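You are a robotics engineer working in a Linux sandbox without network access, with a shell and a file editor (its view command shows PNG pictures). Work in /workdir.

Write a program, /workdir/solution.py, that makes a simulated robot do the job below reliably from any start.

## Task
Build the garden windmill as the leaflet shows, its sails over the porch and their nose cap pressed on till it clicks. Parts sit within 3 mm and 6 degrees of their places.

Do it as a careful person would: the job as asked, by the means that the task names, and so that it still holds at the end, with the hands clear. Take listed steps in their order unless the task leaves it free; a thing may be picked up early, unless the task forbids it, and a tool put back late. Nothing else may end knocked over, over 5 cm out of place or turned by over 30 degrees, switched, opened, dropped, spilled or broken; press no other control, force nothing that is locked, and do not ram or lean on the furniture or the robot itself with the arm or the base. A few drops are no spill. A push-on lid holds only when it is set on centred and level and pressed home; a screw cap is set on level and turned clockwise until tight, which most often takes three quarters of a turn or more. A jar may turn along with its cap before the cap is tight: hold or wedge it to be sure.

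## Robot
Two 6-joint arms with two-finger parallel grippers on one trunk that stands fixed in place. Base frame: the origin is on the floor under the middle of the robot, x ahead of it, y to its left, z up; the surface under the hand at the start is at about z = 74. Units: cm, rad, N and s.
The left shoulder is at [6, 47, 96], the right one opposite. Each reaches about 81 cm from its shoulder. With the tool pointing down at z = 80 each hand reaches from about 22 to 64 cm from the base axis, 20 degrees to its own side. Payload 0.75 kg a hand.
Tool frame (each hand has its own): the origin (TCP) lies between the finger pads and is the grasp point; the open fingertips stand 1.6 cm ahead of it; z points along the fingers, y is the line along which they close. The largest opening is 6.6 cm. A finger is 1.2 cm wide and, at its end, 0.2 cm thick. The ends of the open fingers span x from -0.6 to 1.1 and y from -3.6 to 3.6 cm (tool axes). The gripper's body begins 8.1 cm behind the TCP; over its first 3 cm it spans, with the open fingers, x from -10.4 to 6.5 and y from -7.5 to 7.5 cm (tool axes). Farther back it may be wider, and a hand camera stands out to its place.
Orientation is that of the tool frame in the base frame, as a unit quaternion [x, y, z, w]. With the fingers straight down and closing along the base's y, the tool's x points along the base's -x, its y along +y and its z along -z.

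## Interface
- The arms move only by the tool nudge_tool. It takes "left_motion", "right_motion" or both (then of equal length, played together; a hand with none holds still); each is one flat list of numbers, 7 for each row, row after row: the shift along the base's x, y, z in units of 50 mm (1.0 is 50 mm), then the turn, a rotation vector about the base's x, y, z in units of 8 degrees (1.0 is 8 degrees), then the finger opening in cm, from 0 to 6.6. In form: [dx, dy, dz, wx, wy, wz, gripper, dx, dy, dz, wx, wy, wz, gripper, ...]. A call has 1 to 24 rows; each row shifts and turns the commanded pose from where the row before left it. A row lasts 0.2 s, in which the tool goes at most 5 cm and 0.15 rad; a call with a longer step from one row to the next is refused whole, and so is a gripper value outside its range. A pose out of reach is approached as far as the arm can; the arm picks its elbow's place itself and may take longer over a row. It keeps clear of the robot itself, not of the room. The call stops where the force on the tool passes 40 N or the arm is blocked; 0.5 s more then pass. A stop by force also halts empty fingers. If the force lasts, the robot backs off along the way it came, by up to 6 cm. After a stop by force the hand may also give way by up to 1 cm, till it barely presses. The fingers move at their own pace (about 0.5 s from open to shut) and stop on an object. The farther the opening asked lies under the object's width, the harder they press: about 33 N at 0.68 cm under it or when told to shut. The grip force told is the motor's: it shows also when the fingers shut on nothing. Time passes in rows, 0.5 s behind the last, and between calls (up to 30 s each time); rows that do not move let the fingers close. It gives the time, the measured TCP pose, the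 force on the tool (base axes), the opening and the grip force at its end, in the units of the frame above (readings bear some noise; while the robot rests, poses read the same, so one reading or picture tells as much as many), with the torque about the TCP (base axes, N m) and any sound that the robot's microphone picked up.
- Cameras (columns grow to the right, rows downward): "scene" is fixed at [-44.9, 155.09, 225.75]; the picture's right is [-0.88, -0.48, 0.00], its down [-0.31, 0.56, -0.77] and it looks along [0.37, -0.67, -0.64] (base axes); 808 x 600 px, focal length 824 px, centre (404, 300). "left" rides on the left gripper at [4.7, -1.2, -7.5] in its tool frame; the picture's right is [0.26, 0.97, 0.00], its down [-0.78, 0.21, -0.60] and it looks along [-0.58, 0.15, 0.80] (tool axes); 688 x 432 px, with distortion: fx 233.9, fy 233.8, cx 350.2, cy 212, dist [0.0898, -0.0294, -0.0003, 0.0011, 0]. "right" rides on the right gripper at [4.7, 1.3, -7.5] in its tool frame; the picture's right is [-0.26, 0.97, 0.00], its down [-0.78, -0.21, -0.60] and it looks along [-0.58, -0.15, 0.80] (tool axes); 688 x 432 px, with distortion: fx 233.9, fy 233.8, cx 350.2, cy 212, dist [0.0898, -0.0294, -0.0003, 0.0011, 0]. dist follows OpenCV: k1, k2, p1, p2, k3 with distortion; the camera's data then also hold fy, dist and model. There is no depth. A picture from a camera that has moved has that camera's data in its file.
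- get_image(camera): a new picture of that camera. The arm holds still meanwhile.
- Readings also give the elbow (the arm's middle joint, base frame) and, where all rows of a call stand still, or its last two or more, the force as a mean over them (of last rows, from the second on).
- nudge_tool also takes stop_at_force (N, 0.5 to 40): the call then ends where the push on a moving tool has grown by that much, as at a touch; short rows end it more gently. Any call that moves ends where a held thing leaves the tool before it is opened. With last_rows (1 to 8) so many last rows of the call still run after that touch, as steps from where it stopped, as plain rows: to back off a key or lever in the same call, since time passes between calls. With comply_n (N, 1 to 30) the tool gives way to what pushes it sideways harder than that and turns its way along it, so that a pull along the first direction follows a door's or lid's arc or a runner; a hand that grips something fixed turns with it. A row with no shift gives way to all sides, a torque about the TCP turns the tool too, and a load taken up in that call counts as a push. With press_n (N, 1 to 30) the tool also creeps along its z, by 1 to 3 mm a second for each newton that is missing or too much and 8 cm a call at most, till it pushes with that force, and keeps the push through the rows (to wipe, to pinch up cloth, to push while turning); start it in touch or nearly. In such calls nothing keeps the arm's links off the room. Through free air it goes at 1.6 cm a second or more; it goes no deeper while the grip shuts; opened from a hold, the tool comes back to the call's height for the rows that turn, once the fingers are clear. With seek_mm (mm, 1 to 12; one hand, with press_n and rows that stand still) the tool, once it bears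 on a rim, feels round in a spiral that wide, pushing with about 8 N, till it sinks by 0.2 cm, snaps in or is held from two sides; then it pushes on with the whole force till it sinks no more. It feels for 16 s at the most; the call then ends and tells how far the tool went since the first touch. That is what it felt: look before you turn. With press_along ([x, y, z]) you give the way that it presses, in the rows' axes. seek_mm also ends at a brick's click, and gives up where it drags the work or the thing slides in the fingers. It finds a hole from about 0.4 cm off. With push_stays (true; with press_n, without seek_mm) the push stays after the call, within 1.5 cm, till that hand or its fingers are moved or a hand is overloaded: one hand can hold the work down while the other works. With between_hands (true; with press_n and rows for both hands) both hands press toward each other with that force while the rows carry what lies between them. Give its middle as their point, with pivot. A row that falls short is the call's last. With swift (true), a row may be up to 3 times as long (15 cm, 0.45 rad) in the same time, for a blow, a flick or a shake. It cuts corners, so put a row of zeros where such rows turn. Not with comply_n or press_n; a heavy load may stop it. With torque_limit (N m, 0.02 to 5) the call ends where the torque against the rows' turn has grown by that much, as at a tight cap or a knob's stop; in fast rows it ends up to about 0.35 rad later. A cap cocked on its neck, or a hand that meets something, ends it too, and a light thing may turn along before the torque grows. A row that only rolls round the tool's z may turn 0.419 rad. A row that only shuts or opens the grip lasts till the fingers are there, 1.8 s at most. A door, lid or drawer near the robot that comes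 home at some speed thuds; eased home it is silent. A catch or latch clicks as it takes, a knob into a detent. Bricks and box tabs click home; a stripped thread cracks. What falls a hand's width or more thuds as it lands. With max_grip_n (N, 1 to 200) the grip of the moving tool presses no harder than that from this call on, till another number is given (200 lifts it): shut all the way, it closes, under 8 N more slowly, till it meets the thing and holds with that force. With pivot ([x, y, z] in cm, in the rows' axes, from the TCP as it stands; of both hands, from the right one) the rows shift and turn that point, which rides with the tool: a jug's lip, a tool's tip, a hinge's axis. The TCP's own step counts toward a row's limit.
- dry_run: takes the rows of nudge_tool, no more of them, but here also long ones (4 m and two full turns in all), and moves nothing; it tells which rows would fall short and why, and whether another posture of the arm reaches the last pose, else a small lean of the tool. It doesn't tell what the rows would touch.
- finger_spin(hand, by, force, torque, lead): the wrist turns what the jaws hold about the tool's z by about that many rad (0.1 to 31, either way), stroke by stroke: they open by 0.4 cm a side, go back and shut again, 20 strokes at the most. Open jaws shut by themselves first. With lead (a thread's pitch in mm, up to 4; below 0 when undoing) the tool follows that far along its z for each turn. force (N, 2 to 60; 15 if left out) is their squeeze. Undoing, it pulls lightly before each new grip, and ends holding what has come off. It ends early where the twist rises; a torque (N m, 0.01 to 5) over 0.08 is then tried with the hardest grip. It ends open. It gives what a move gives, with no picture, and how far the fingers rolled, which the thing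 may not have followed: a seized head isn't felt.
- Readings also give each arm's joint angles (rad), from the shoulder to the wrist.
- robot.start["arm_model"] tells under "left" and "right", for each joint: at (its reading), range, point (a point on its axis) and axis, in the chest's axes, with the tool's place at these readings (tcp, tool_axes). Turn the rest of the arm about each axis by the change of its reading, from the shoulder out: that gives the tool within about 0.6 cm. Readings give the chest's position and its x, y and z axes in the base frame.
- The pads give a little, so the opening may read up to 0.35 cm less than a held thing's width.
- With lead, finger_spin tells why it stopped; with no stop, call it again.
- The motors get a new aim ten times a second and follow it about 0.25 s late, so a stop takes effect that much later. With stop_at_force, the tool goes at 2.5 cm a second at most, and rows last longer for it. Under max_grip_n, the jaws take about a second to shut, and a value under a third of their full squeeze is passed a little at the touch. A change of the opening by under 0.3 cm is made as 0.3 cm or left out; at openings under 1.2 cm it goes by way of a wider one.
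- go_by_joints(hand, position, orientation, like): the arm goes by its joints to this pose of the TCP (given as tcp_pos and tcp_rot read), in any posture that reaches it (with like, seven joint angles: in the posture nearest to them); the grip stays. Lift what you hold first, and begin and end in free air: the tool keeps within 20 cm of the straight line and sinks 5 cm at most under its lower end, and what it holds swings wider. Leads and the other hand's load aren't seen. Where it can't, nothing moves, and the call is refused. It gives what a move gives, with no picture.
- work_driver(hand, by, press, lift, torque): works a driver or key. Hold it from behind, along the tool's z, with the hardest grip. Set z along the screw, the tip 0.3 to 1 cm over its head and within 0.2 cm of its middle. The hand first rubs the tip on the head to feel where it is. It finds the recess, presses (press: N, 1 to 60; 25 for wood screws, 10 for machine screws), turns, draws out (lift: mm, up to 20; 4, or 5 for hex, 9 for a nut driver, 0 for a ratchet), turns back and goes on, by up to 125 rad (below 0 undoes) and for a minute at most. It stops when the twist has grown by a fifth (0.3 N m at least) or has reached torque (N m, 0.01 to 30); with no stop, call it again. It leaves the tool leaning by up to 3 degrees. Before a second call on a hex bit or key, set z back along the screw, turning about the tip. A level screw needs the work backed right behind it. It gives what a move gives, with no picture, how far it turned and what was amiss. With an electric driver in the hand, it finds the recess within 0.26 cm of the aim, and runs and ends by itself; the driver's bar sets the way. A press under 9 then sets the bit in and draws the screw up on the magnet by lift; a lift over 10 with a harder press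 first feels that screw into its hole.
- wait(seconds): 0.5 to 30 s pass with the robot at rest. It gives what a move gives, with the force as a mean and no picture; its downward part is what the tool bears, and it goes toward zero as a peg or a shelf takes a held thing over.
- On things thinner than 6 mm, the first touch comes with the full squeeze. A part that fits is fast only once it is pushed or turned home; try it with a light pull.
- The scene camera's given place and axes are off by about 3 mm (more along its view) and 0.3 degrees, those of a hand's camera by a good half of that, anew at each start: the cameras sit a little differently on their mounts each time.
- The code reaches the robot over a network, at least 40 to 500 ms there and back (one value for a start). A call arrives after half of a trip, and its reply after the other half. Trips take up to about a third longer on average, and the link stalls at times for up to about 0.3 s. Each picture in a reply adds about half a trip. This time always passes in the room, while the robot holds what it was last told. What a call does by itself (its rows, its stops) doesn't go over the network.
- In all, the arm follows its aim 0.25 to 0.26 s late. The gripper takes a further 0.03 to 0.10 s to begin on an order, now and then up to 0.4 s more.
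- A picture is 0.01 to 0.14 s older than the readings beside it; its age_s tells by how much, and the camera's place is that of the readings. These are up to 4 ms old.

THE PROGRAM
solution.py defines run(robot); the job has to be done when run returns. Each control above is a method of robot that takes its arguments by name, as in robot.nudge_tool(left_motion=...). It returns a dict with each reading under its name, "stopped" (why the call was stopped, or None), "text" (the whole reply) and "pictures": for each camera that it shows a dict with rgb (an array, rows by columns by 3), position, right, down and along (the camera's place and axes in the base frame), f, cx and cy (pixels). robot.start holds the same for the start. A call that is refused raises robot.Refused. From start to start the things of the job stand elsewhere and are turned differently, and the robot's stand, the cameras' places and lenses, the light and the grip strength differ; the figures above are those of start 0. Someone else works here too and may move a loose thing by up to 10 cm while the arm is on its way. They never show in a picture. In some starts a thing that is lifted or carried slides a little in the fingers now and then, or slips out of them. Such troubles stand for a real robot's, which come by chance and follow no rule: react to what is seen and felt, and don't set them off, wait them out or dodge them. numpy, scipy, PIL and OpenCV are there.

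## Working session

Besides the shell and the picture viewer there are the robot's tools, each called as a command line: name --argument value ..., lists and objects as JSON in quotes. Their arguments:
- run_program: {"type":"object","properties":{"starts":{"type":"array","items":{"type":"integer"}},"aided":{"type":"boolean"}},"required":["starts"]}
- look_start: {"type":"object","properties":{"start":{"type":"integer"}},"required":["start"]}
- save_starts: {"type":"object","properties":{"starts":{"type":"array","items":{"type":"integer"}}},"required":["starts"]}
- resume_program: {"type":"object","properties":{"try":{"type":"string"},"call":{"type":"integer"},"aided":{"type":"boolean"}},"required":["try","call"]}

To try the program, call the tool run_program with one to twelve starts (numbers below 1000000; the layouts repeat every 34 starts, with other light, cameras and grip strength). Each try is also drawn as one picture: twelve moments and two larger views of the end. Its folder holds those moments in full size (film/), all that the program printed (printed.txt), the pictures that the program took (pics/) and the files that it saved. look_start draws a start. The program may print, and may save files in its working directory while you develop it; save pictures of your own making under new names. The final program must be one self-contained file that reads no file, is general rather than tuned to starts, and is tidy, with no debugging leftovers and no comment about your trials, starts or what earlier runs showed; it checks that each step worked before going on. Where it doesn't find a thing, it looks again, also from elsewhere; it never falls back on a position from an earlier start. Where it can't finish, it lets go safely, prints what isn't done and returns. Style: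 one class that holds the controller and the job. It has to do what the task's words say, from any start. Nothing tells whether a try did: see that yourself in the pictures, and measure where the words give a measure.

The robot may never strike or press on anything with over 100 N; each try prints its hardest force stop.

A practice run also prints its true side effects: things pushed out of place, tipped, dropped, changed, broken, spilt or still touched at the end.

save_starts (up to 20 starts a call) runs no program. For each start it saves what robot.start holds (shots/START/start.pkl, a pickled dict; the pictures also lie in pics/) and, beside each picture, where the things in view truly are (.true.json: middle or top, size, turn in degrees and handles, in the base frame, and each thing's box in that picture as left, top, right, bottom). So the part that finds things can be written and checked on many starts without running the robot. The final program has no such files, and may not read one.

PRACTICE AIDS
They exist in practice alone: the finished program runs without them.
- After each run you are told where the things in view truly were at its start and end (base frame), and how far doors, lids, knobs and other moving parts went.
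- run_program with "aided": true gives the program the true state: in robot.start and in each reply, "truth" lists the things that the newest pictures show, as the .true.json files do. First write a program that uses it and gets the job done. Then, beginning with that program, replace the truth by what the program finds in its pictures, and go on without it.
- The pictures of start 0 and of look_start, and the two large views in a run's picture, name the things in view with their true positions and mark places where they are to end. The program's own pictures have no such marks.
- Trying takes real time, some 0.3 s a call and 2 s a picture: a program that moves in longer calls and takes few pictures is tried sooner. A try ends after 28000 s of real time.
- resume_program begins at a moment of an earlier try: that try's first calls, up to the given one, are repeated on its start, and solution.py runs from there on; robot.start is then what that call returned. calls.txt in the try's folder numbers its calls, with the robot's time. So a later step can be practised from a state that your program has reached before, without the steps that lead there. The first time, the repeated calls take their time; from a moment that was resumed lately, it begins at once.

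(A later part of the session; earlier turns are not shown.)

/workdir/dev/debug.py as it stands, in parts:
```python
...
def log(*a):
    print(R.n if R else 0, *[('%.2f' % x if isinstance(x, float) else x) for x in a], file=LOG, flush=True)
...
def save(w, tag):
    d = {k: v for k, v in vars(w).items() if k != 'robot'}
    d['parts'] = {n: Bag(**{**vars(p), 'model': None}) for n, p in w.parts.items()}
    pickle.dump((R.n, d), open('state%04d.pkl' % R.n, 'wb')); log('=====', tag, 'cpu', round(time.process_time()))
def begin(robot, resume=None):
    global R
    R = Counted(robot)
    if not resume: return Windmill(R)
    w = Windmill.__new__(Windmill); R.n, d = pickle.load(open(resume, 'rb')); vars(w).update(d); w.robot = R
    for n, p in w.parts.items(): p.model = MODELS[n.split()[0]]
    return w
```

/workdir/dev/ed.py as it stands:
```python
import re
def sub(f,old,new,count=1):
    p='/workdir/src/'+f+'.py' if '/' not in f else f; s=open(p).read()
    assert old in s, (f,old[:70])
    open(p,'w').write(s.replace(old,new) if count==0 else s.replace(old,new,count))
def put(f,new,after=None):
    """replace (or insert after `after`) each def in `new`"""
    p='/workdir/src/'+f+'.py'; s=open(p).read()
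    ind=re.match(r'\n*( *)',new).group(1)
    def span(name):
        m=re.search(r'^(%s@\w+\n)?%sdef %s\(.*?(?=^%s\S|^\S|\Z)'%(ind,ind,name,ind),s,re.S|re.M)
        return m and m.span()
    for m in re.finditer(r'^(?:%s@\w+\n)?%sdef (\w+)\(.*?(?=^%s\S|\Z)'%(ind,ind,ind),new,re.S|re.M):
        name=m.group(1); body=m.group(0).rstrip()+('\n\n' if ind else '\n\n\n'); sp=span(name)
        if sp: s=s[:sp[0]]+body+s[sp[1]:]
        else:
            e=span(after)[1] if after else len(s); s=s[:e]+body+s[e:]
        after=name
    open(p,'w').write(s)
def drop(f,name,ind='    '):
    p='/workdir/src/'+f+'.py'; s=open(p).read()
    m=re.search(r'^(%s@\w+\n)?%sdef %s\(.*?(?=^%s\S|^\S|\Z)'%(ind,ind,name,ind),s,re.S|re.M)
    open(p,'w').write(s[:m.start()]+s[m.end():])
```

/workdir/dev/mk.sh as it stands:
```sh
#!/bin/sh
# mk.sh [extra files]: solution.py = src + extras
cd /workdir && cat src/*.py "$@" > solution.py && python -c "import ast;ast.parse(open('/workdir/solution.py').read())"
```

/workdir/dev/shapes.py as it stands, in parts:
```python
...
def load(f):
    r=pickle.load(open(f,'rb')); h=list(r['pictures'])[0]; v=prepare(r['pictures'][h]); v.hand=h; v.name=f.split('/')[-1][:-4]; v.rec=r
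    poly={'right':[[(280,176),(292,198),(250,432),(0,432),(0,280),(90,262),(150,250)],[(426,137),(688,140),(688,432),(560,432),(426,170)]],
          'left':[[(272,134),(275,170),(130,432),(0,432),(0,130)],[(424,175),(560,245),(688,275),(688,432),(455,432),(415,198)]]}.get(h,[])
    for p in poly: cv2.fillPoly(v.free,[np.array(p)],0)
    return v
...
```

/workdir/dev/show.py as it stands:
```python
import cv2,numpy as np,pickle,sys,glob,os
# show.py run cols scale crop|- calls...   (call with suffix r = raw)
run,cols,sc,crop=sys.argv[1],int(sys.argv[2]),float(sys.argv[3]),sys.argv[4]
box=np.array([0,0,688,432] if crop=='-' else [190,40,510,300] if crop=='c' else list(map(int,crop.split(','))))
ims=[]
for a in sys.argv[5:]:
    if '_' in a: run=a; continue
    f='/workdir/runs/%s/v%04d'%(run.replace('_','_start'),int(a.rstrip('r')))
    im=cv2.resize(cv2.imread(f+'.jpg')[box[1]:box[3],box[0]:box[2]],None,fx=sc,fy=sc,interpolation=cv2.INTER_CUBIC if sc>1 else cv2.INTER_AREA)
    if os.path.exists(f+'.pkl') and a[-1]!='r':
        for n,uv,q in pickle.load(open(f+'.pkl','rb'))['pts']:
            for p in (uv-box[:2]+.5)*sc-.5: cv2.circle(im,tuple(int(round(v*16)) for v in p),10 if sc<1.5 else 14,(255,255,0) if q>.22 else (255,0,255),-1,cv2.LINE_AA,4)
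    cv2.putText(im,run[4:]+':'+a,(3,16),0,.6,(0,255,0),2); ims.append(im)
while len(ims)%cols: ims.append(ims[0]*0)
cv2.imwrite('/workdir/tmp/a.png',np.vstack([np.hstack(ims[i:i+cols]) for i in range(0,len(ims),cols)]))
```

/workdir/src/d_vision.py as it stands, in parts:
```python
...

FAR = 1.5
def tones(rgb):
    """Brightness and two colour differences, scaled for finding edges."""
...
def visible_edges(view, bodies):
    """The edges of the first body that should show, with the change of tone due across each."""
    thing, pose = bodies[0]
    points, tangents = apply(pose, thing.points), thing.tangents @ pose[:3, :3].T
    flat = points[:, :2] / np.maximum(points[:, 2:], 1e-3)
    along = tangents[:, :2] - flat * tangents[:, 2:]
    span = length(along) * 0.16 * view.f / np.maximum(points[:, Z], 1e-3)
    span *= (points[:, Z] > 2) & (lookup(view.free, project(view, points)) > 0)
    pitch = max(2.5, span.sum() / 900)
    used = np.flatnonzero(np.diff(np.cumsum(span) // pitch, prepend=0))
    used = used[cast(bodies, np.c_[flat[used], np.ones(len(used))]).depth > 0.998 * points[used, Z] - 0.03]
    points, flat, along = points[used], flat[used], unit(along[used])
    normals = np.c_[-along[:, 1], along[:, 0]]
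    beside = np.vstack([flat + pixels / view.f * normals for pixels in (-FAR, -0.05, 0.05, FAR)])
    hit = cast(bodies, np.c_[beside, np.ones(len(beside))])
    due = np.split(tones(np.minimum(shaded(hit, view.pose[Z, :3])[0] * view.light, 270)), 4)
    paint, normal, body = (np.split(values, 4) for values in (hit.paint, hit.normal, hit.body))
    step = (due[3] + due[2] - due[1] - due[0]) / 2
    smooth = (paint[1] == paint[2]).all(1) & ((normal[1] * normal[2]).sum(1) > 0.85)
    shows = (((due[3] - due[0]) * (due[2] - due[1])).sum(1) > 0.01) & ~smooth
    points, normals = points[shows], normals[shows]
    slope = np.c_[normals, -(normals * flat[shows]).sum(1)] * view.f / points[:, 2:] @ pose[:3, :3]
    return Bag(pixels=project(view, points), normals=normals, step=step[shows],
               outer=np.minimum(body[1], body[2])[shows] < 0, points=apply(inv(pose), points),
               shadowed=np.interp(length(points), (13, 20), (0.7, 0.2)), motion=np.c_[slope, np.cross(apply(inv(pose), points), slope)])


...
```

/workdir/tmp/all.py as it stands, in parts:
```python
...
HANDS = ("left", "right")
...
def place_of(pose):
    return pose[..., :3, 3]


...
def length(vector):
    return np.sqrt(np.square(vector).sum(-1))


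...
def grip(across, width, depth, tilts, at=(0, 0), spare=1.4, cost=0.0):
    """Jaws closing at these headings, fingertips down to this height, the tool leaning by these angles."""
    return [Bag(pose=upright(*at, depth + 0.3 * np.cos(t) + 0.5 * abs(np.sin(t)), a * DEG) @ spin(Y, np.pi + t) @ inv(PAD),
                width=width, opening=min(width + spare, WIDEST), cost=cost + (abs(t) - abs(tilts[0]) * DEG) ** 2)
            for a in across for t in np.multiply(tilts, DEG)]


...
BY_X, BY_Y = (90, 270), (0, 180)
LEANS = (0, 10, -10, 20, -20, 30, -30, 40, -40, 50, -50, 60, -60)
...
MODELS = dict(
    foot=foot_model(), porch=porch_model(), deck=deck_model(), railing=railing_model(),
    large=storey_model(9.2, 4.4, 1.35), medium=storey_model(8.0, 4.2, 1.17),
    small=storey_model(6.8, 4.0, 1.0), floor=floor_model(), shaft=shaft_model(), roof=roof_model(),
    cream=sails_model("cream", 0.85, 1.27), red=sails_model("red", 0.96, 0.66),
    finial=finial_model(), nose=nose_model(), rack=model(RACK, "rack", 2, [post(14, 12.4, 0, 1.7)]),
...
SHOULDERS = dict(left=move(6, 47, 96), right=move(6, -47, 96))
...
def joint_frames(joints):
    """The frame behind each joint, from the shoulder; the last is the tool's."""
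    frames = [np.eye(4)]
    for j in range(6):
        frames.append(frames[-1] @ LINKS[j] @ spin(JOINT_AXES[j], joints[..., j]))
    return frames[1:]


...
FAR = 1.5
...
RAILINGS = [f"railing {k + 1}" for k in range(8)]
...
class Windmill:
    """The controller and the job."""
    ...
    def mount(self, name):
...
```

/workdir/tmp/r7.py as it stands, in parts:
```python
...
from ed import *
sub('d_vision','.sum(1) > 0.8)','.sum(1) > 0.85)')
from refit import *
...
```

View /workdir/tmp/a.png

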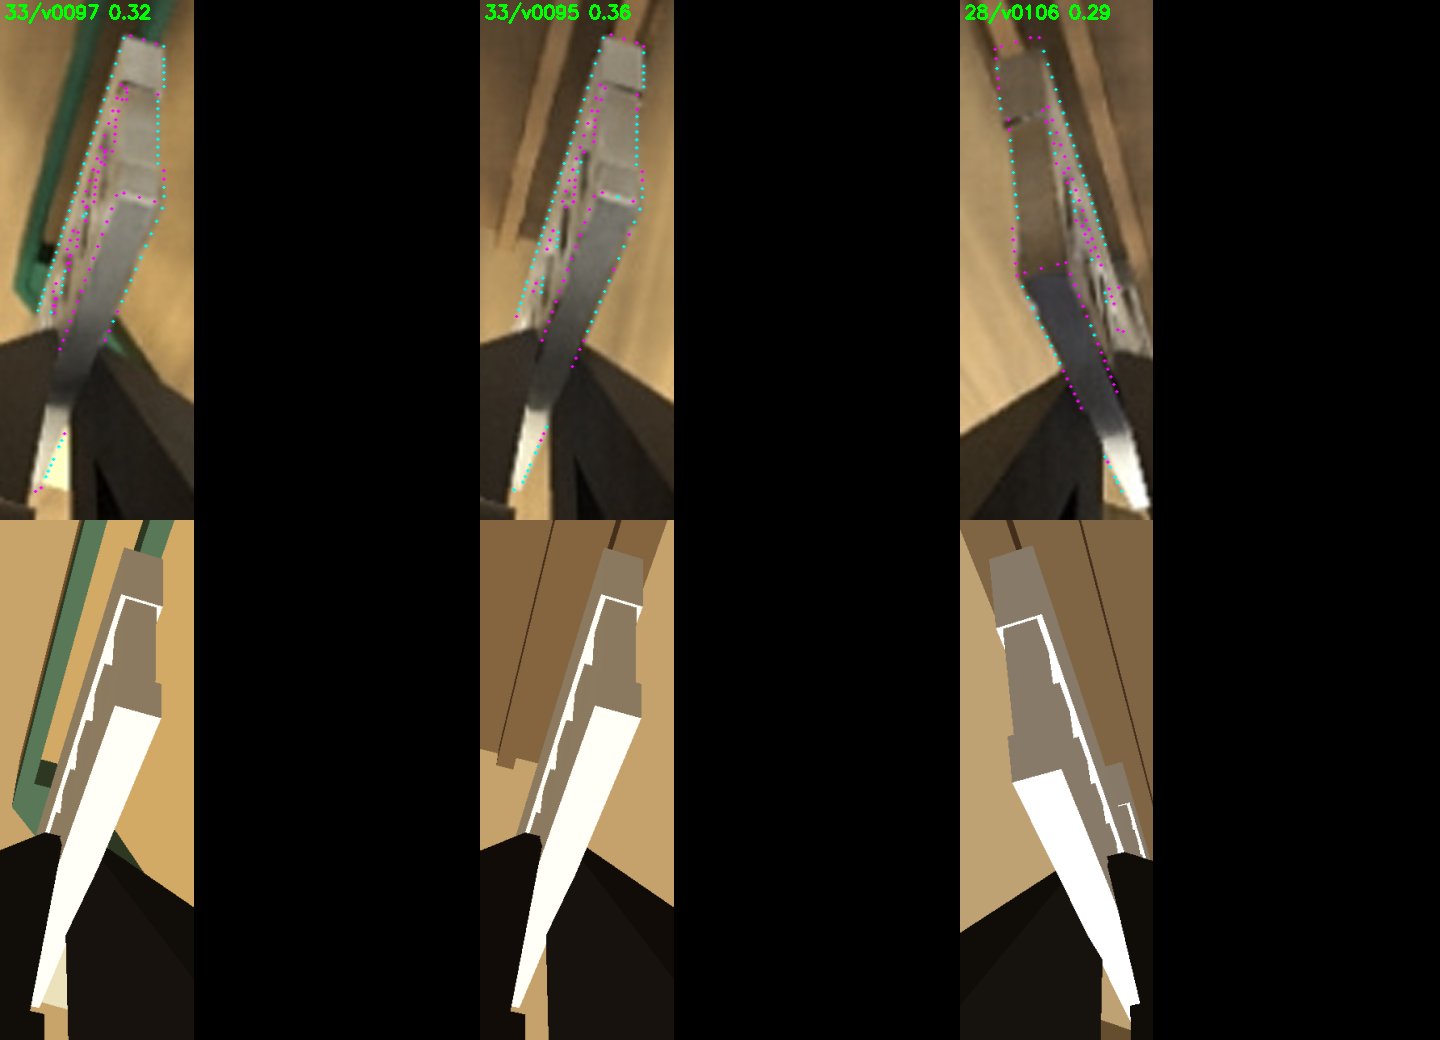

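```bash
cd /workdir/dev && python - <<'EOF'
from ed import *
sub('d_vision','FAR = 1.5\n','')
sub('d_vision','(-FAR, -0.05, 0.05, FAR)','(-1.5, -0.05, 0.05, 1.5)')
sub('/workdir/dev/debug.py','''    if not resume: return Windmill(R)
''','''    if not resume or 'arm_model' in robot.start and robot.start.get('time', 1) == 0: return Windmill(R)
    if isinstance(resume, list):
        def miss(f):
            arms = pickle.load(open(f, 'rb'))[1]['arms']
            if 'left_tcp_pos' in robot.start: return sum(length(place_of(SHOULDERS[h] @ joint_frames(arms[h].joints)[-1]) - robot.start[h + '_tcp_pos']) for h in HANDS)
            return sum(length(place_of(SHOULDERS[h] @ joint_frames(arms[h].joints)[-1] @ arms[h].told_mount) - p['position']) for h, p in robot.start['pictures'].items() if h in HANDS)
        resume = min(['/workdir/runs/%s_start%s/state%04d.pkl' % (*r.split('_')[:2], int(r.split('_')[2])) for r in resume], key=miss)
    R.which = int(resume.split('_start')[1].split('/')[0])
''')
EOF
cd .. && cat > tmp/exp.py <<'EOF'
def run(robot):
    w=begin(robot,['029_28_97','029_33_86','029_7_98'])
    if R.which==7: MODELS['railing'].grips=grip(BY_X, 5.4, 2.6, LEANS[:9], spare=0.8)
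    for n in RAILINGS[::2]+RAILINGS[1::2]:
        save(w,n); R.watch=[n,'deck']
        try: w.mount(n)
        except RuntimeError as e:
            log('FAIL',n,e)
            if 'no hand' in str(e): continue
            break
EOF
dev/mk.sh dev/debug.py tmp/exp.py
```

```text
(no output)
```

resume_program --try "029_start33" --call 86 --aided true

```text
start 33: the program ran to its end; ended at 188 s after 58 calls; force stops 0; side effects: none; picture: runs/030_start33/film.png
truly, at the start (base frame, cm): windmill foot middle [48.9, -1.4, 77.6], turned -71.0 degrees; porch middle [31.1, -1.9, 75.9], turned 40.0 degrees; stage deck middle [55.5, 20.1, 75.6], turned -171.0 degrees; white railing middle [23.5, 19.0, 76.6], turned -89.0 degrees; white railing middle [23.7, 12.0, 76.6], turned -89.0 degrees; white railing middle [26.9, 19.1, 76.6], turned -89.0 degrees; white railing middle [27.1, 12.1, 76.6], turned -89.0 degrees; white railing middle [30.3, 19.1, 76.6], turned -89.0 degrees; white railing middle [30.5, 12.1, 76.6], turned -89.0 degrees; white railing middle [33.7, 19.2, 76.6], turned -89.0 degrees; white railing middle [33.9, 12.2, 76.6], turned -89.0 degrees; large thatched storey middle [48.4, 40.5, 76.9], turned 39.0 degrees; medium thatched storey middle [36.2, 35.9, 76.8], turned -71.0 degrees; small thatched storey middle [25.0, 38.8, 76.7], turned 95.0 degrees; green cap floor middle [34.9, -20.0, 75.3], turned -169.0 degrees; windshaft middle [42.6, -43.7, 80.0], turned -48.0 degrees
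truly, at the end (base frame, cm): windmill foot middle [48.9, -1.4, 77.6], turned -71.0 degrees; stage deck middle [48.9, -1.4, 81.4], turned 109.0 degrees; white railing middle [23.4, 19.0, 76.6], turned -89.0 degrees; white railing middle [23.5, 12.0, 76.6], turned -89.0 degrees; white railing middle [26.8, 19.0, 76.6], turned -89.0 degrees; white railing middle [26.9, 12.1, 76.6], turned -89.0 degrees; white railing middle [30.2, 19.1, 76.6], turned -89.0 degrees; white railing middle [51.4, -8.7, 82.2], turned -161.0 degrees; white railing middle [33.6, 19.1, 76.6], turned -89.0 degrees; white railing middle [41.6, -3.9, 82.2], turned -71.0 degrees; large thatched storey middle [48.4, 40.5, 76.9], turned 39.0 degrees; medium thatched storey middle [36.2, 35.9, 76.8], turned -71.0 degrees; small thatched storey middle [25.0, 38.8, 76.7], turned 95.0 degrees; green cap floor middle [34.9, -20.0, 75.3], turned -169.0 degrees; windshaft middle [42.6, -43.7, 80.0], turned -48.0 degrees; cap roof middle [38.1, -29.8, 76.0], turned 71.0 degrees
```

resume_program --try "029_start7" --call 98 --aided true

```text
start 7: the program ran to its end; ended at 343 s after 155 calls; force stops 0; side effects: mill rail7 is still touched; picture: runs/031_start7/film.png
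truly, at the start (base frame, cm): windmill foot middle [48.5, 3.7, 77.6], turned -75.0 degrees; porch middle [24.2, 0.1, 75.9], turned 155.0 degrees; stage deck middle [46.7, 28.3, 75.6], turned -4.0 degrees; white railing middle [23.5, 31.2, 76.6], turned -96.0 degrees; white railing middle [22.8, 24.2, 76.6], turned -96.0 degrees; white railing middle [26.9, 30.8, 76.6], turned -96.0 degrees; white railing middle [26.2, 23.8, 76.6], turned -96.0 degrees; white railing middle [30.3, 30.4, 76.6], turned -96.0 degrees; white railing middle [29.5, 23.4, 76.6], turned -96.0 degrees; white railing middle [33.7, 30.0, 76.6], turned -96.0 degrees; white railing middle [32.9, 23.1, 76.6], turned -96.0 degrees; large thatched storey middle [58.3, 53.3, 76.9], turned -148.0 degrees; medium thatched storey middle [41.4, 44.1, 76.8], turned -83.0 degrees; small thatched storey middle [29.7, 48.0, 76.7], turned 121.0 degrees; green cap floor middle [33.7, -6.3, 75.3], turned -136.0 degrees; windshaft middle [34.1, -40.0, 80.0], turned -113.0 degrees
truly, at the end (base frame, cm): windmill foot middle [48.5, 3.7, 77.6], turned -75.0 degrees; porch middle [43.0, 2.1, 77.3], turned -75.0 degrees; stage deck middle [48.5, 3.7, 81.4], turned -164.0 degrees; white railing middle [41.0, 1.6, 82.2], turned 106.0 degrees; white railing middle [22.8, 24.2, 76.6], turned -97.0 degrees; white railing middle [50.5, -3.8, 82.2], turned 16.0 degrees; white railing middle [26.2, 23.9, 76.6], turned -97.0 degrees; white railing middle [55.9, 5.8, 82.2], turned 105.0 degrees; white railing middle [29.5, 23.5, 76.6], turned -97.0 degrees; white railing middle [46.4, 11.1, 83.2], turned 15.0 degrees; white railing middle [32.9, 23.1, 76.6], turned -97.0 degrees; large thatched storey middle [58.3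, 53.3, 76.9], turned -148.0 degrees; medium thatched storey middle [41.4, 44.1, 76.8], turned -83.0 degrees; small thatched storey middle [29.7, 48.0, 76.7], turned 121.0 degrees; green cap floor middle [33.7, -6.3, 75.3], turned -136.0 degrees; windshaft middle [34.1, -40.0, 80.0], turned -113.0 degrees
```

```bash
cd /workdir && grep -v "true age" runs/030_start33/log.txt | cut -c1-130 | sed 's/true  railing//'
```

```text
86 ===== railing 1 cpu 1
86 plan railing 1 left 0.47 0.50 -0.34
89   look left rac:34 foo:28 rai7:59 rai3:48 rai5:53 dec:51 cre:55 flo:50 por:22 rai2:37 rai1:51
89      [33.9, 12.2, 76.6] -89.00 0 [75.0, 78.2] err [ 0.48 -0.67 -0.03]
92   look left rac:30 rai7:52 rai5:48 rai1:31 rai3:33 foo:31 rai2:38 flo:48 rai4:40 cre:49
92      [33.9, 12.2, 76.6] -89.00 0 [75.0, 78.2] err [ 0.48 -0.67 -0.03]
92 at grip [-0.11  0.04 -0.03 -0.    0.    0.  ]
95   look left rac:34 foo:27 rai3:48 rai5:62 rai7:57 rai1:30
95      [34.0, 12.0, 80.2] -89.00 0 [78.6, 81.8] err [ 0.54 -0.56 -0.06]
95 held 0.38 [ 0.17  0.01  0.01  0.01  0.   -0.  ]
97   look left dec:55 flo:59 red:70 rai1:36
97      [41.8, -4.0, 85.0] -71.00 0 [83.4, 86.6] err [ 0.28 -0.7  -0.  ]
101   look left dec:52 flo:64 rai1:23
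101      [41.6, -4.0, 83.2] -71.00 0 [81.6, 84.8] err [ 0.35 -0.76  0.02]
101 hover [0.   0.   1.02] [ 0.   -0.05  0.99 -0.   -0.   -0.  ] [-0.    0.02 -0.  ]
103   look left dec:50 flo:64 rai1:26
103      [41.6, -3.9, 82.8] -71.00 0 [81.2, 84.4] err [ 0.36 -0.76  0.01]
103 lower [-0.09 -0.    0.57 -0.    0.   -0.  ] [-0.01  0.01  0.  ]
105   look left dec:50 flo:63 rai1:25
105      [41.7, -3.9, 82.5] -71.00 0 [80.9, 84.1] err [ 0.28 -0.76 -0.01]
105 lower [-0.07  0.01  0.27 -0.    0.    0.  ] [-0.02  0.01 -0.01]
107   look left dec:49 foo:6 flo:64 rai1:27
107      [41.6, -3.9, 82.4] -71.00 0 [80.8, 84.0] err [ 0.35 -0.73  0.  ]
107 lower [-0.08 -0.01  0.18 -0.    0.    0.  ] [-0.04  0.01 -0.02]
109   look left dec:50 foo:11 flo:62 rai1:27
109      [41.6, -3.9, 82.2] -71.00 0 [80.6, 83.8] err [ 0.34 -0.72  0.01]
109 lower [-0.08 -0.01 -0.   -0.01  0.   -0.  ] [-0.06  0.01 -0.02]
114   look left dec:50 red:31 cre:66 flo:59 roo:68 fin:51 nos:71 rai1:47
114      [41.6, -3.9, 82.2] -71.00 0 [80.6, 83.8] err [ 0.31 -0.83 -0.04]
114 left railing 1 True [-0.01 -0.1  -0.04 -0.04 -0.01 -0.  ]
114 ===== railing 3 cpu 3
114 plan railing 3 right 0.65 0.50 0.50
117 upset railing 3 1 [ 0.02  0.29 -0.02  0.09 -0.01 -0.  ]
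117   look right rac:42 rai8:51 rai6:55 rai5:58 rai4:43 rai2:49 rai7:57 rai3:75
117      [30.5, 12.1, 76.6] -89.00 0 [75.0, 78.2] err [ 0.36 -0.59 -0.05]
120   look right rac:41 rai3:47 rai8:48 rai6:53 rai4:41 rai7:53 rai2:38 rai5:56
120      [30.5, 12.1, 76.6] -89.00 0 [75.0, 78.2] err [ 0.36 -0.59 -0.02]
120 at grip [ 0.1  -0.07  0.03 -0.    0.    0.  ]
123   look right rac:50 rai6:53 rai8:51 rai4:51 foo:7 rai2:26 rai7:54 rai5:54 rai3:49
123      [30.4, 12.2, 80.1] -89.00 4 [78.4, 81.7] err [ 0.51 -0.67 -0.09]
123 held 0.38 [-0.2  -0.   -0.09 -0.01 -0.   -0.  ]
127   look right dec:50 foo:47 red:41 cre:55 nos:73 rai3:50
127      [51.2, -8.6, 85.0] -161.00 1 [83.4, 86.6] err [ 0.25 -0.93 -0.03]
131   look right dec:47 foo:49 cre:58 nos:72 rai2:58 rac:34 rai3:51
131      [51.4, -8.6, 83.2] -161.00 0 [81.6, 84.8] err [ 0.28 -0.95 -0.01]
131 hover [0.   0.   1.02] [ 0.03  0.08  1.    0.   -0.    0.  ] [-0.02 -0.03 -0.02]
134   look right dec:47 foo:50 cre:56 nos:74 rai2:62 rac:32 rai3:50
134      [51.4, -8.7, 83.2] -161.00 0 [81.6, 84.8] err [ 0.3  -0.93 -0.05]
134 hover [0.   0.   1.02] [ 0.03 -0.01  0.96 -0.   -0.    0.  ] [-0.03 -0.01 -0.01]
135 lower [-0.12 -0.07  0.63 -0.    0.    0.  ] [0. 0. 0.]
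137   look right dec:47 foo:45 cre:59 nos:73 rai2:63 rac:35 rai4:57 rai3:51
137      [51.4, -8.7, 82.5] -161.00 1 [80.9, 84.2] err [ 0.27 -0.94 -0.  ]
137 lower [-0.01  0.01  0.3   0.01  0.    0.  ] [-0.01 -0.01  0.01]
139   look right dec:47 foo:44 cre:60 nos:71 rac:42 rai2:67 rai4:61 rai3:55
139      [51.4, -8.7, 82.2] -161.00 1 [80.6, 83.9] err [ 0.24 -0.97  0.01]
139 lower [-0.04 -0.01 -0.01  0.    0.    0.  ] [-0.01 -0.01  0.02]
144 upset railing 3 1 [0.05 0.33 0.02 0.1  0.01 0.  ]
144   look right dec:47 foo:45 flo:55 rai1:44 nos:72 cre:45 fin:36 rai3:77
144      [51.4, -8.7, 82.2] -161.00 0 [80.6, 83.8] err [ 0.24 -0.78 -0.  ]
144 left railing 3 True [0.04 0.33 0.02 0.1  0.01 0.  ]
144 FAIL railing 3 the railing 3 does not sit right
```

```bash
cd /workdir && grep -v "true \|look" runs/031_start7/log.txt | cut -c1-130
```

```text
98 ===== railing 1 cpu 1
98 plan railing 1 left 0.32 5.40 0.34
103 at grip [-0.11 -0.1  -0.01  0.   -0.   -0.  ]
106 held 5.28 [ 0.04  0.   -0.01 -0.    0.01  0.  ]
113 hover [0.   0.   1.02] [ 0.06  0.02  0.98  0.01 -0.    0.  ] [-0.02 -0.   -0.01]
116 hover [0.   0.   1.02] [-0.08  0.06  0.88  0.01  0.    0.  ] [ 0.   -0.02 -0.02]
119 hover [0.   0.   1.02] [ 0.01 -0.01  0.88  0.   -0.   -0.  ] [-0.02 -0.01 -0.01]
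120 lower [ 0.14  0.01  0.63  0.   -0.    0.  ] [0. 0. 0.]
122 lower [-0.02  0.05  0.35 -0.    0.   -0.01] [ 0.03 -0.01 -0.01]
124 lower [-0.02  0.06  0.    0.   -0.   -0.  ] [ 0.03 -0.02 -0.01]
129 left railing 1 True [-0.03 -0.03  0.01 -0.01 -0.    0.  ]
129 ===== railing 3 cpu 4
129 plan railing 3 left 0.63 5.40 0.50
132 upset railing 3 0.30 [-0.   -0.36 -0.01 -0.11 -0.    0.  ]
135 at grip [-0.09 -0.04 -0.04  0.   -0.   -0.  ]
138 upset railing 3 0.30 [-0.   -0.23 -0.02 -0.06  0.   -0.  ]
138 held 5.28 [ 0.08  0.    0.05 -0.    0.07  0.  ]
141 upset railing 3 1 [-0.01  0.02  0.02  0.    0.   -0.  ]
145 hover [0.   0.   1.02] [-0.05  0.07  0.73  0.    0.    0.  ] [ 0.03 -0.01  0.03]
148 hover [0.   0.   1.02] [-0.02  0.08  0.65  0.    0.01  0.  ] [ 0.02 -0.02  0.08]
151 hover [0.   0.   1.02] [-0.04 -0.06  0.99 -0.   -0.   -0.  ] [0.03 0.01 0.04]
154 upset railing 3 1 [-0.01  0.01  0.05  0.    0.   -0.  ]
154 hover [0.   0.   1.02] [-0.03  0.03  0.89  0.    0.   -0.  ] [0.03 0.   0.01]
155 lower [ 0.03  0.06  0.66  0.    0.   -0.  ] [0. 0. 0.]
157 upset railing 3 1 [-0.01 -0.01 -0.1  -0.    0.   -0.  ]
157 lower [ 0.04 -0.13  0.39 -0.01  0.    0.  ] [0. 0. 0.]
159 lower [ 0.08 -0.2   0.47 -0.01  0.    0.  ] [0.   0.02 0.  ]
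161 upset railing 3 0.30 [-0.02  0.03  0.21  0.01  0.01  0.  ]
161 lower [ 0.06 -0.23  0.64 -0.    0.01 -0.  ] [0.01 0.02 0.02]
166 hover [0.   0.   1.02] [-0.   -0.08  0.85 -0.    0.   -0.01] [0.04 0.01 0.01]
169 hover [0.   0.   1.02] [-0.    0.02  0.84  0.    0.   -0.  ] [0.04 0.03 0.01]
172 hover [0.   0.   1.02] [ 0.02  0.02  0.93 -0.    0.   -0.  ] [ 0.01  0.01 -0.01]
174 lower [-0.03  0.04  0.54  0.    0.    0.  ] [0. 0. 0.]
176 lower [-0.03  0.08  0.69 -0.05  0.    0.  ] [-0.   -0.02 -0.16]
177 lower [ 0.04 -0.1   0.69 -0.01 -0.   -0.  ] [-0.   -0.02 -0.16]
182 upset railing 3 1 [ 0.05  0.7   0.28  0.23 -0.02  0.  ]
186 upset railing 3 0.30 [ 0.02  0.1  -0.01  0.04 -0.    0.  ]
186 hover [0.   0.   1.02] [ 0.04  0.15  0.94  0.03 -0.   -0.  ] [ 0.02 -0.   -0.03]
190 upset railing 3 0.30 [ 0.   -0.09 -0.25  0.01 -0.01  0.01]
190 hover [0.   0.   1.02] [ 0.05 -0.07  0.71  0.   -0.    0.  ] [ 0.01 -0.   -0.05]
194 hover [0.   0.   1.02] [ 0.09  0.18  0.69  0.01 -0.   -0.  ] [ 0.01  0.01 -0.04]
198 hover [0.   0.   1.02] [-0.02  0.09  0.71  0.01  0.   -0.  ] [ 0.04  0.02 -0.04]
201 lower [-0.03  0.07  0.23  0.    0.    0.  ] [-0.02  0.   -0.  ]
204 lower [-0.    0.04 -0.04 -0.01 -0.    0.  ] [-0.01 -0.01  0.02]
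210 left railing 3 True [-0.02  0.01 -0.03  0.01 -0.    0.  ]
210 ===== railing 5 cpu 13
210 plan railing 5 left 0.95 5.40 0.64
216 at grip [-0.04 -0.06 -0.05  0.   -0.    0.01]
219 held 5.28 [ 0.05  0.02  0.03 -0.    0.01 -0.  ]
226 hover [0.   0.   1.02] [ 0.12  0.03  0.65  0.   -0.   -0.  ] [-0.02 -0.02  0.13]
229 hover [0.   0.   1.02] [-0.   -0.02  1.08  0.    0.   -0.  ] [-0.01 -0.02  0.04]
231 lower [ 0.07  0.03  0.16  0.01 -0.01 -0.01] [0.07 0.02 0.03]
233 lower [ 0.02  0.02 -0.04  0.   -0.01 -0.01] [0.07 0.02 0.02]
238 left railing 5 True [ 0.04  0.01 -0.07  0.   -0.   -0.01]
238 ===== railing 7 cpu 14
238 plan railing 7 left 0.13 5.40 0.17
244 at grip [-0.04 -0.04 -0.03 -0.   -0.   -0.  ]
247 held 5.28 [ 0.03 -0.    0.03 -0.    0.    0.  ]
253 FAIL railing 7 the railing 7 is not in the hand
```

```bash
cd /workdir && grep -A2 "^\(138\|145\|161\|176\|247\|249\|253\) " runs/031_start7/log.txt | grep -v "true age" | cut -c1-130; python dev/show.py 030_33 3 2 220,40,460,280 144r 144 031_7 132 138r 138 145 247 253r 253
```

```text
138 upset railing 3 0.30 [-0.   -0.23 -0.02 -0.06  0.   -0.  ]
138   look left rac:50 sma:65 rai2:46 rai7:45 rai5:37 rai4:56 rai8:30 rai3:72
138     true  railing [27.1, 30.7, 80.2] -97.00 0 [78.6, 81.8] err [-0.87 -0.08 -0.05]
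138 held 5.28 [ 0.08  0.    0.05 -0.    0.07  0.  ]
141 upset railing 3 1 [-0.01  0.02  0.02  0.    0.   -0.  ]
141   look left dec:51 roo:43 red:56 flo:50 rai1:20 nos:49 cre:61 fin:61 rac:31 rai3:51
--
145   look left dec:48 roo:50 red:51 flo:45 nos:51 rai3:57
145     true  railing [50.4, -3.5, 83.1] 15.00 10 [81.5, 84.7] err [-0.64 -0.47 -0.16]
145 hover [0.   0.   1.02] [-0.05  0.07  0.73  0.    0.    0.  ] [ 0.03 -0.01  0.03]
148   look left dec:48 roo:49 red:51 flo:43 nos:54 rai3:55
148     true  railing [50.4, -3.5, 83.0] 15.00 10 [81.4, 84.7] err [-0.61 -0.45 -0.13]
--
161 upset railing 3 0.30 [-0.02  0.03  0.21  0.01  0.01  0.  ]
161   look left dec:47 roo:52 red:59 flo:53 nos:48 rai3:55
161     true  railing [50.6, -3.7, 83.0] 15.00 12 [81.3, 84.6] err [-0.64 -0.51 -0.12]
161 lower [ 0.06 -0.23  0.64 -0.    0.01 -0.  ] [0.01 0.02 0.02]
166   look left dec:44 roo:52 flo:49 red:57 nos:58 rai3:52
166     true  railing [50.5, -3.5, 83.2] 15.00 12 [81.6, 84.9] err [-0.65 -0.57 -0.14]
--
176   look left dec:46 roo:51 flo:48 red:56 nos:54 rai3:59
176     true  railing [50.4, -3.4, 82.9] 16.00 12 [81.3, 84.6] err [-0.61 -0.56 -0.15]
176 lower [-0.03  0.08  0.69 -0.05  0.    0.  ] [-0.   -0.02 -0.16]
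177 lower [ 0.04 -0.1   0.69 -0.01 -0.   -0.  ] [-0.   -0.02 -0.16]
181   look left dec:46 roo:53 flo:51 red:59 nos:54 rai3:54
--
247   look left rac:33 sma:65 rai6:44 rai8:42 med:66 rai7:43
247     true  railing [33.8, 30.0, 80.1] -96.00 0 [78.5, 81.7] err [-0.61 -0.2  -0.03]
247 held 5.28 [ 0.03 -0.    0.03 -0.    0.    0.  ]
249   look left dec:51 foo:33 rac:54 flo:55 rai1:41 med:56 sma:62 rai8:44 rai6:37 rai7:25
249     true  railing [46.5, 11.0, 85.0] 15.00 0 [83.4, 86.6] err [-0.63 -0.26 -0.03]
253   look left dec:47 rac:54 rai1:42 flo:55 med:57 rai8:44 sma:64 rai6:30 rai7:17
253     true  railing [46.4, 11.1, 83.2] 15.00 0 [81.6, 84.8] err [-0.67 -0.21 -0.08]
253 FAIL railing 7 the railing 7 is not in the hand
```

View /workdir/tmp/a.png

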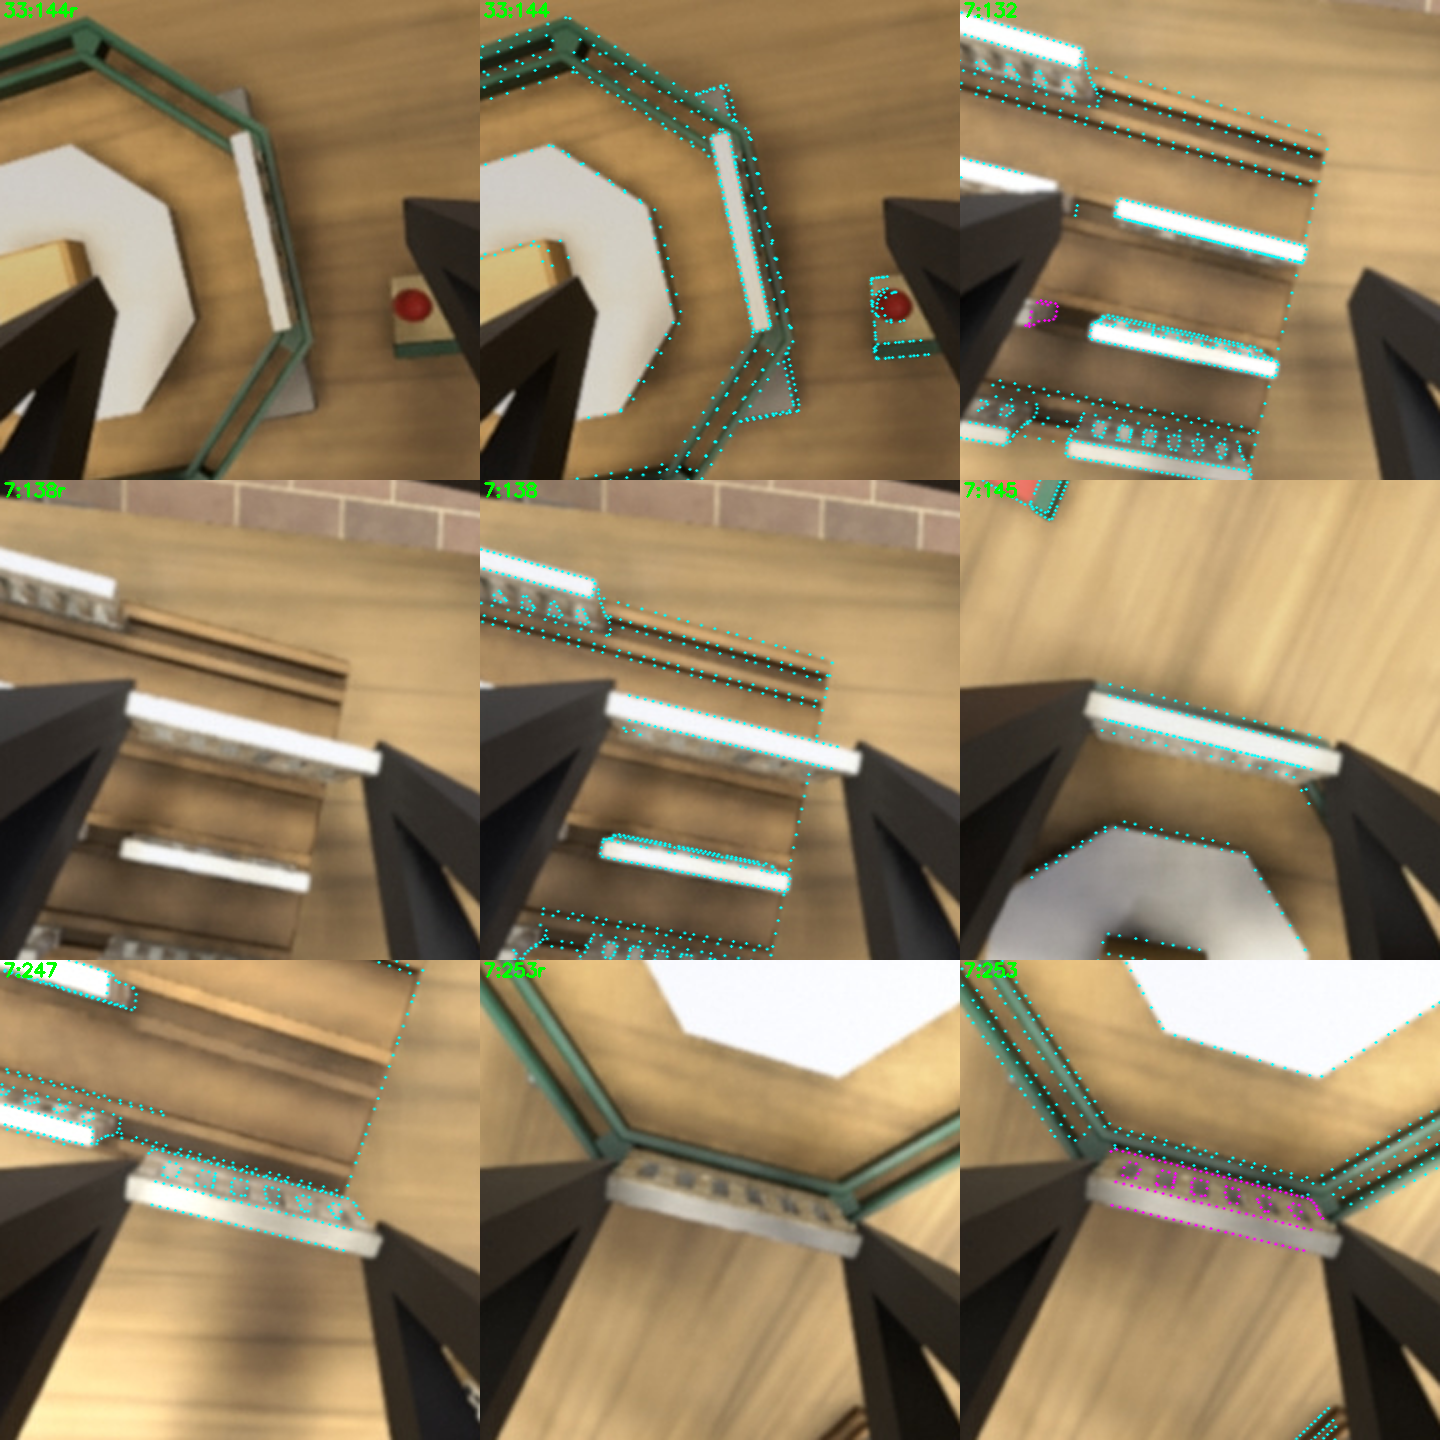

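```bash
cd /workdir && grep -h -B3 -A3 upset runs/029_start33/log.txt | cut -c1-140; python - <<'EOF'
import pickle,numpy as np,cv2
ims=[]
for c in (182,186,201):
    d=pickle.load(open('/workdir/runs/031_start7/v%04d.pkl'%c,'rb'))
    uv=[p for n,p,q in d['pts'] if n=='railing 3'][0]; m=uv.mean(0).astype(int)
    im=cv2.imread('/workdir/runs/031_start7/v%04d.jpg'%c)[m[1]-55:m[1]+55,m[0]-60:m[0]+60]
    ims.append(cv2.resize(im,None,fx=4,fy=4,interpolation=cv2.INTER_CUBIC))
cv2.imwrite('/workdir/tmp/a.png',np.hstack(ims))
EOF
```

```text
63   look left foo:45 dec:47
63     true age deck [55.8, 20.0, 79.4] -171.00 0 [77.7, 81.1] err [ 0.56 -0.99 -0.04]
63 held 2.95 [-0.05  0.01 -0.04 -0.   -0.   -0.  ]
66 upset deck 0.30 [ 0.3   0.   -0.15  0.   -0.06 -0.  ]
66   look left flo:52 rac:35 roo:74 rai1:14 dec:51
66     true age deck [49.1, -1.7, 84.9] 109.00 3 [82.8, 87.1] err [ 0.4  -0.87  0.14]
70   look left flo:51 rac:32 rai1:15 dec:50
```

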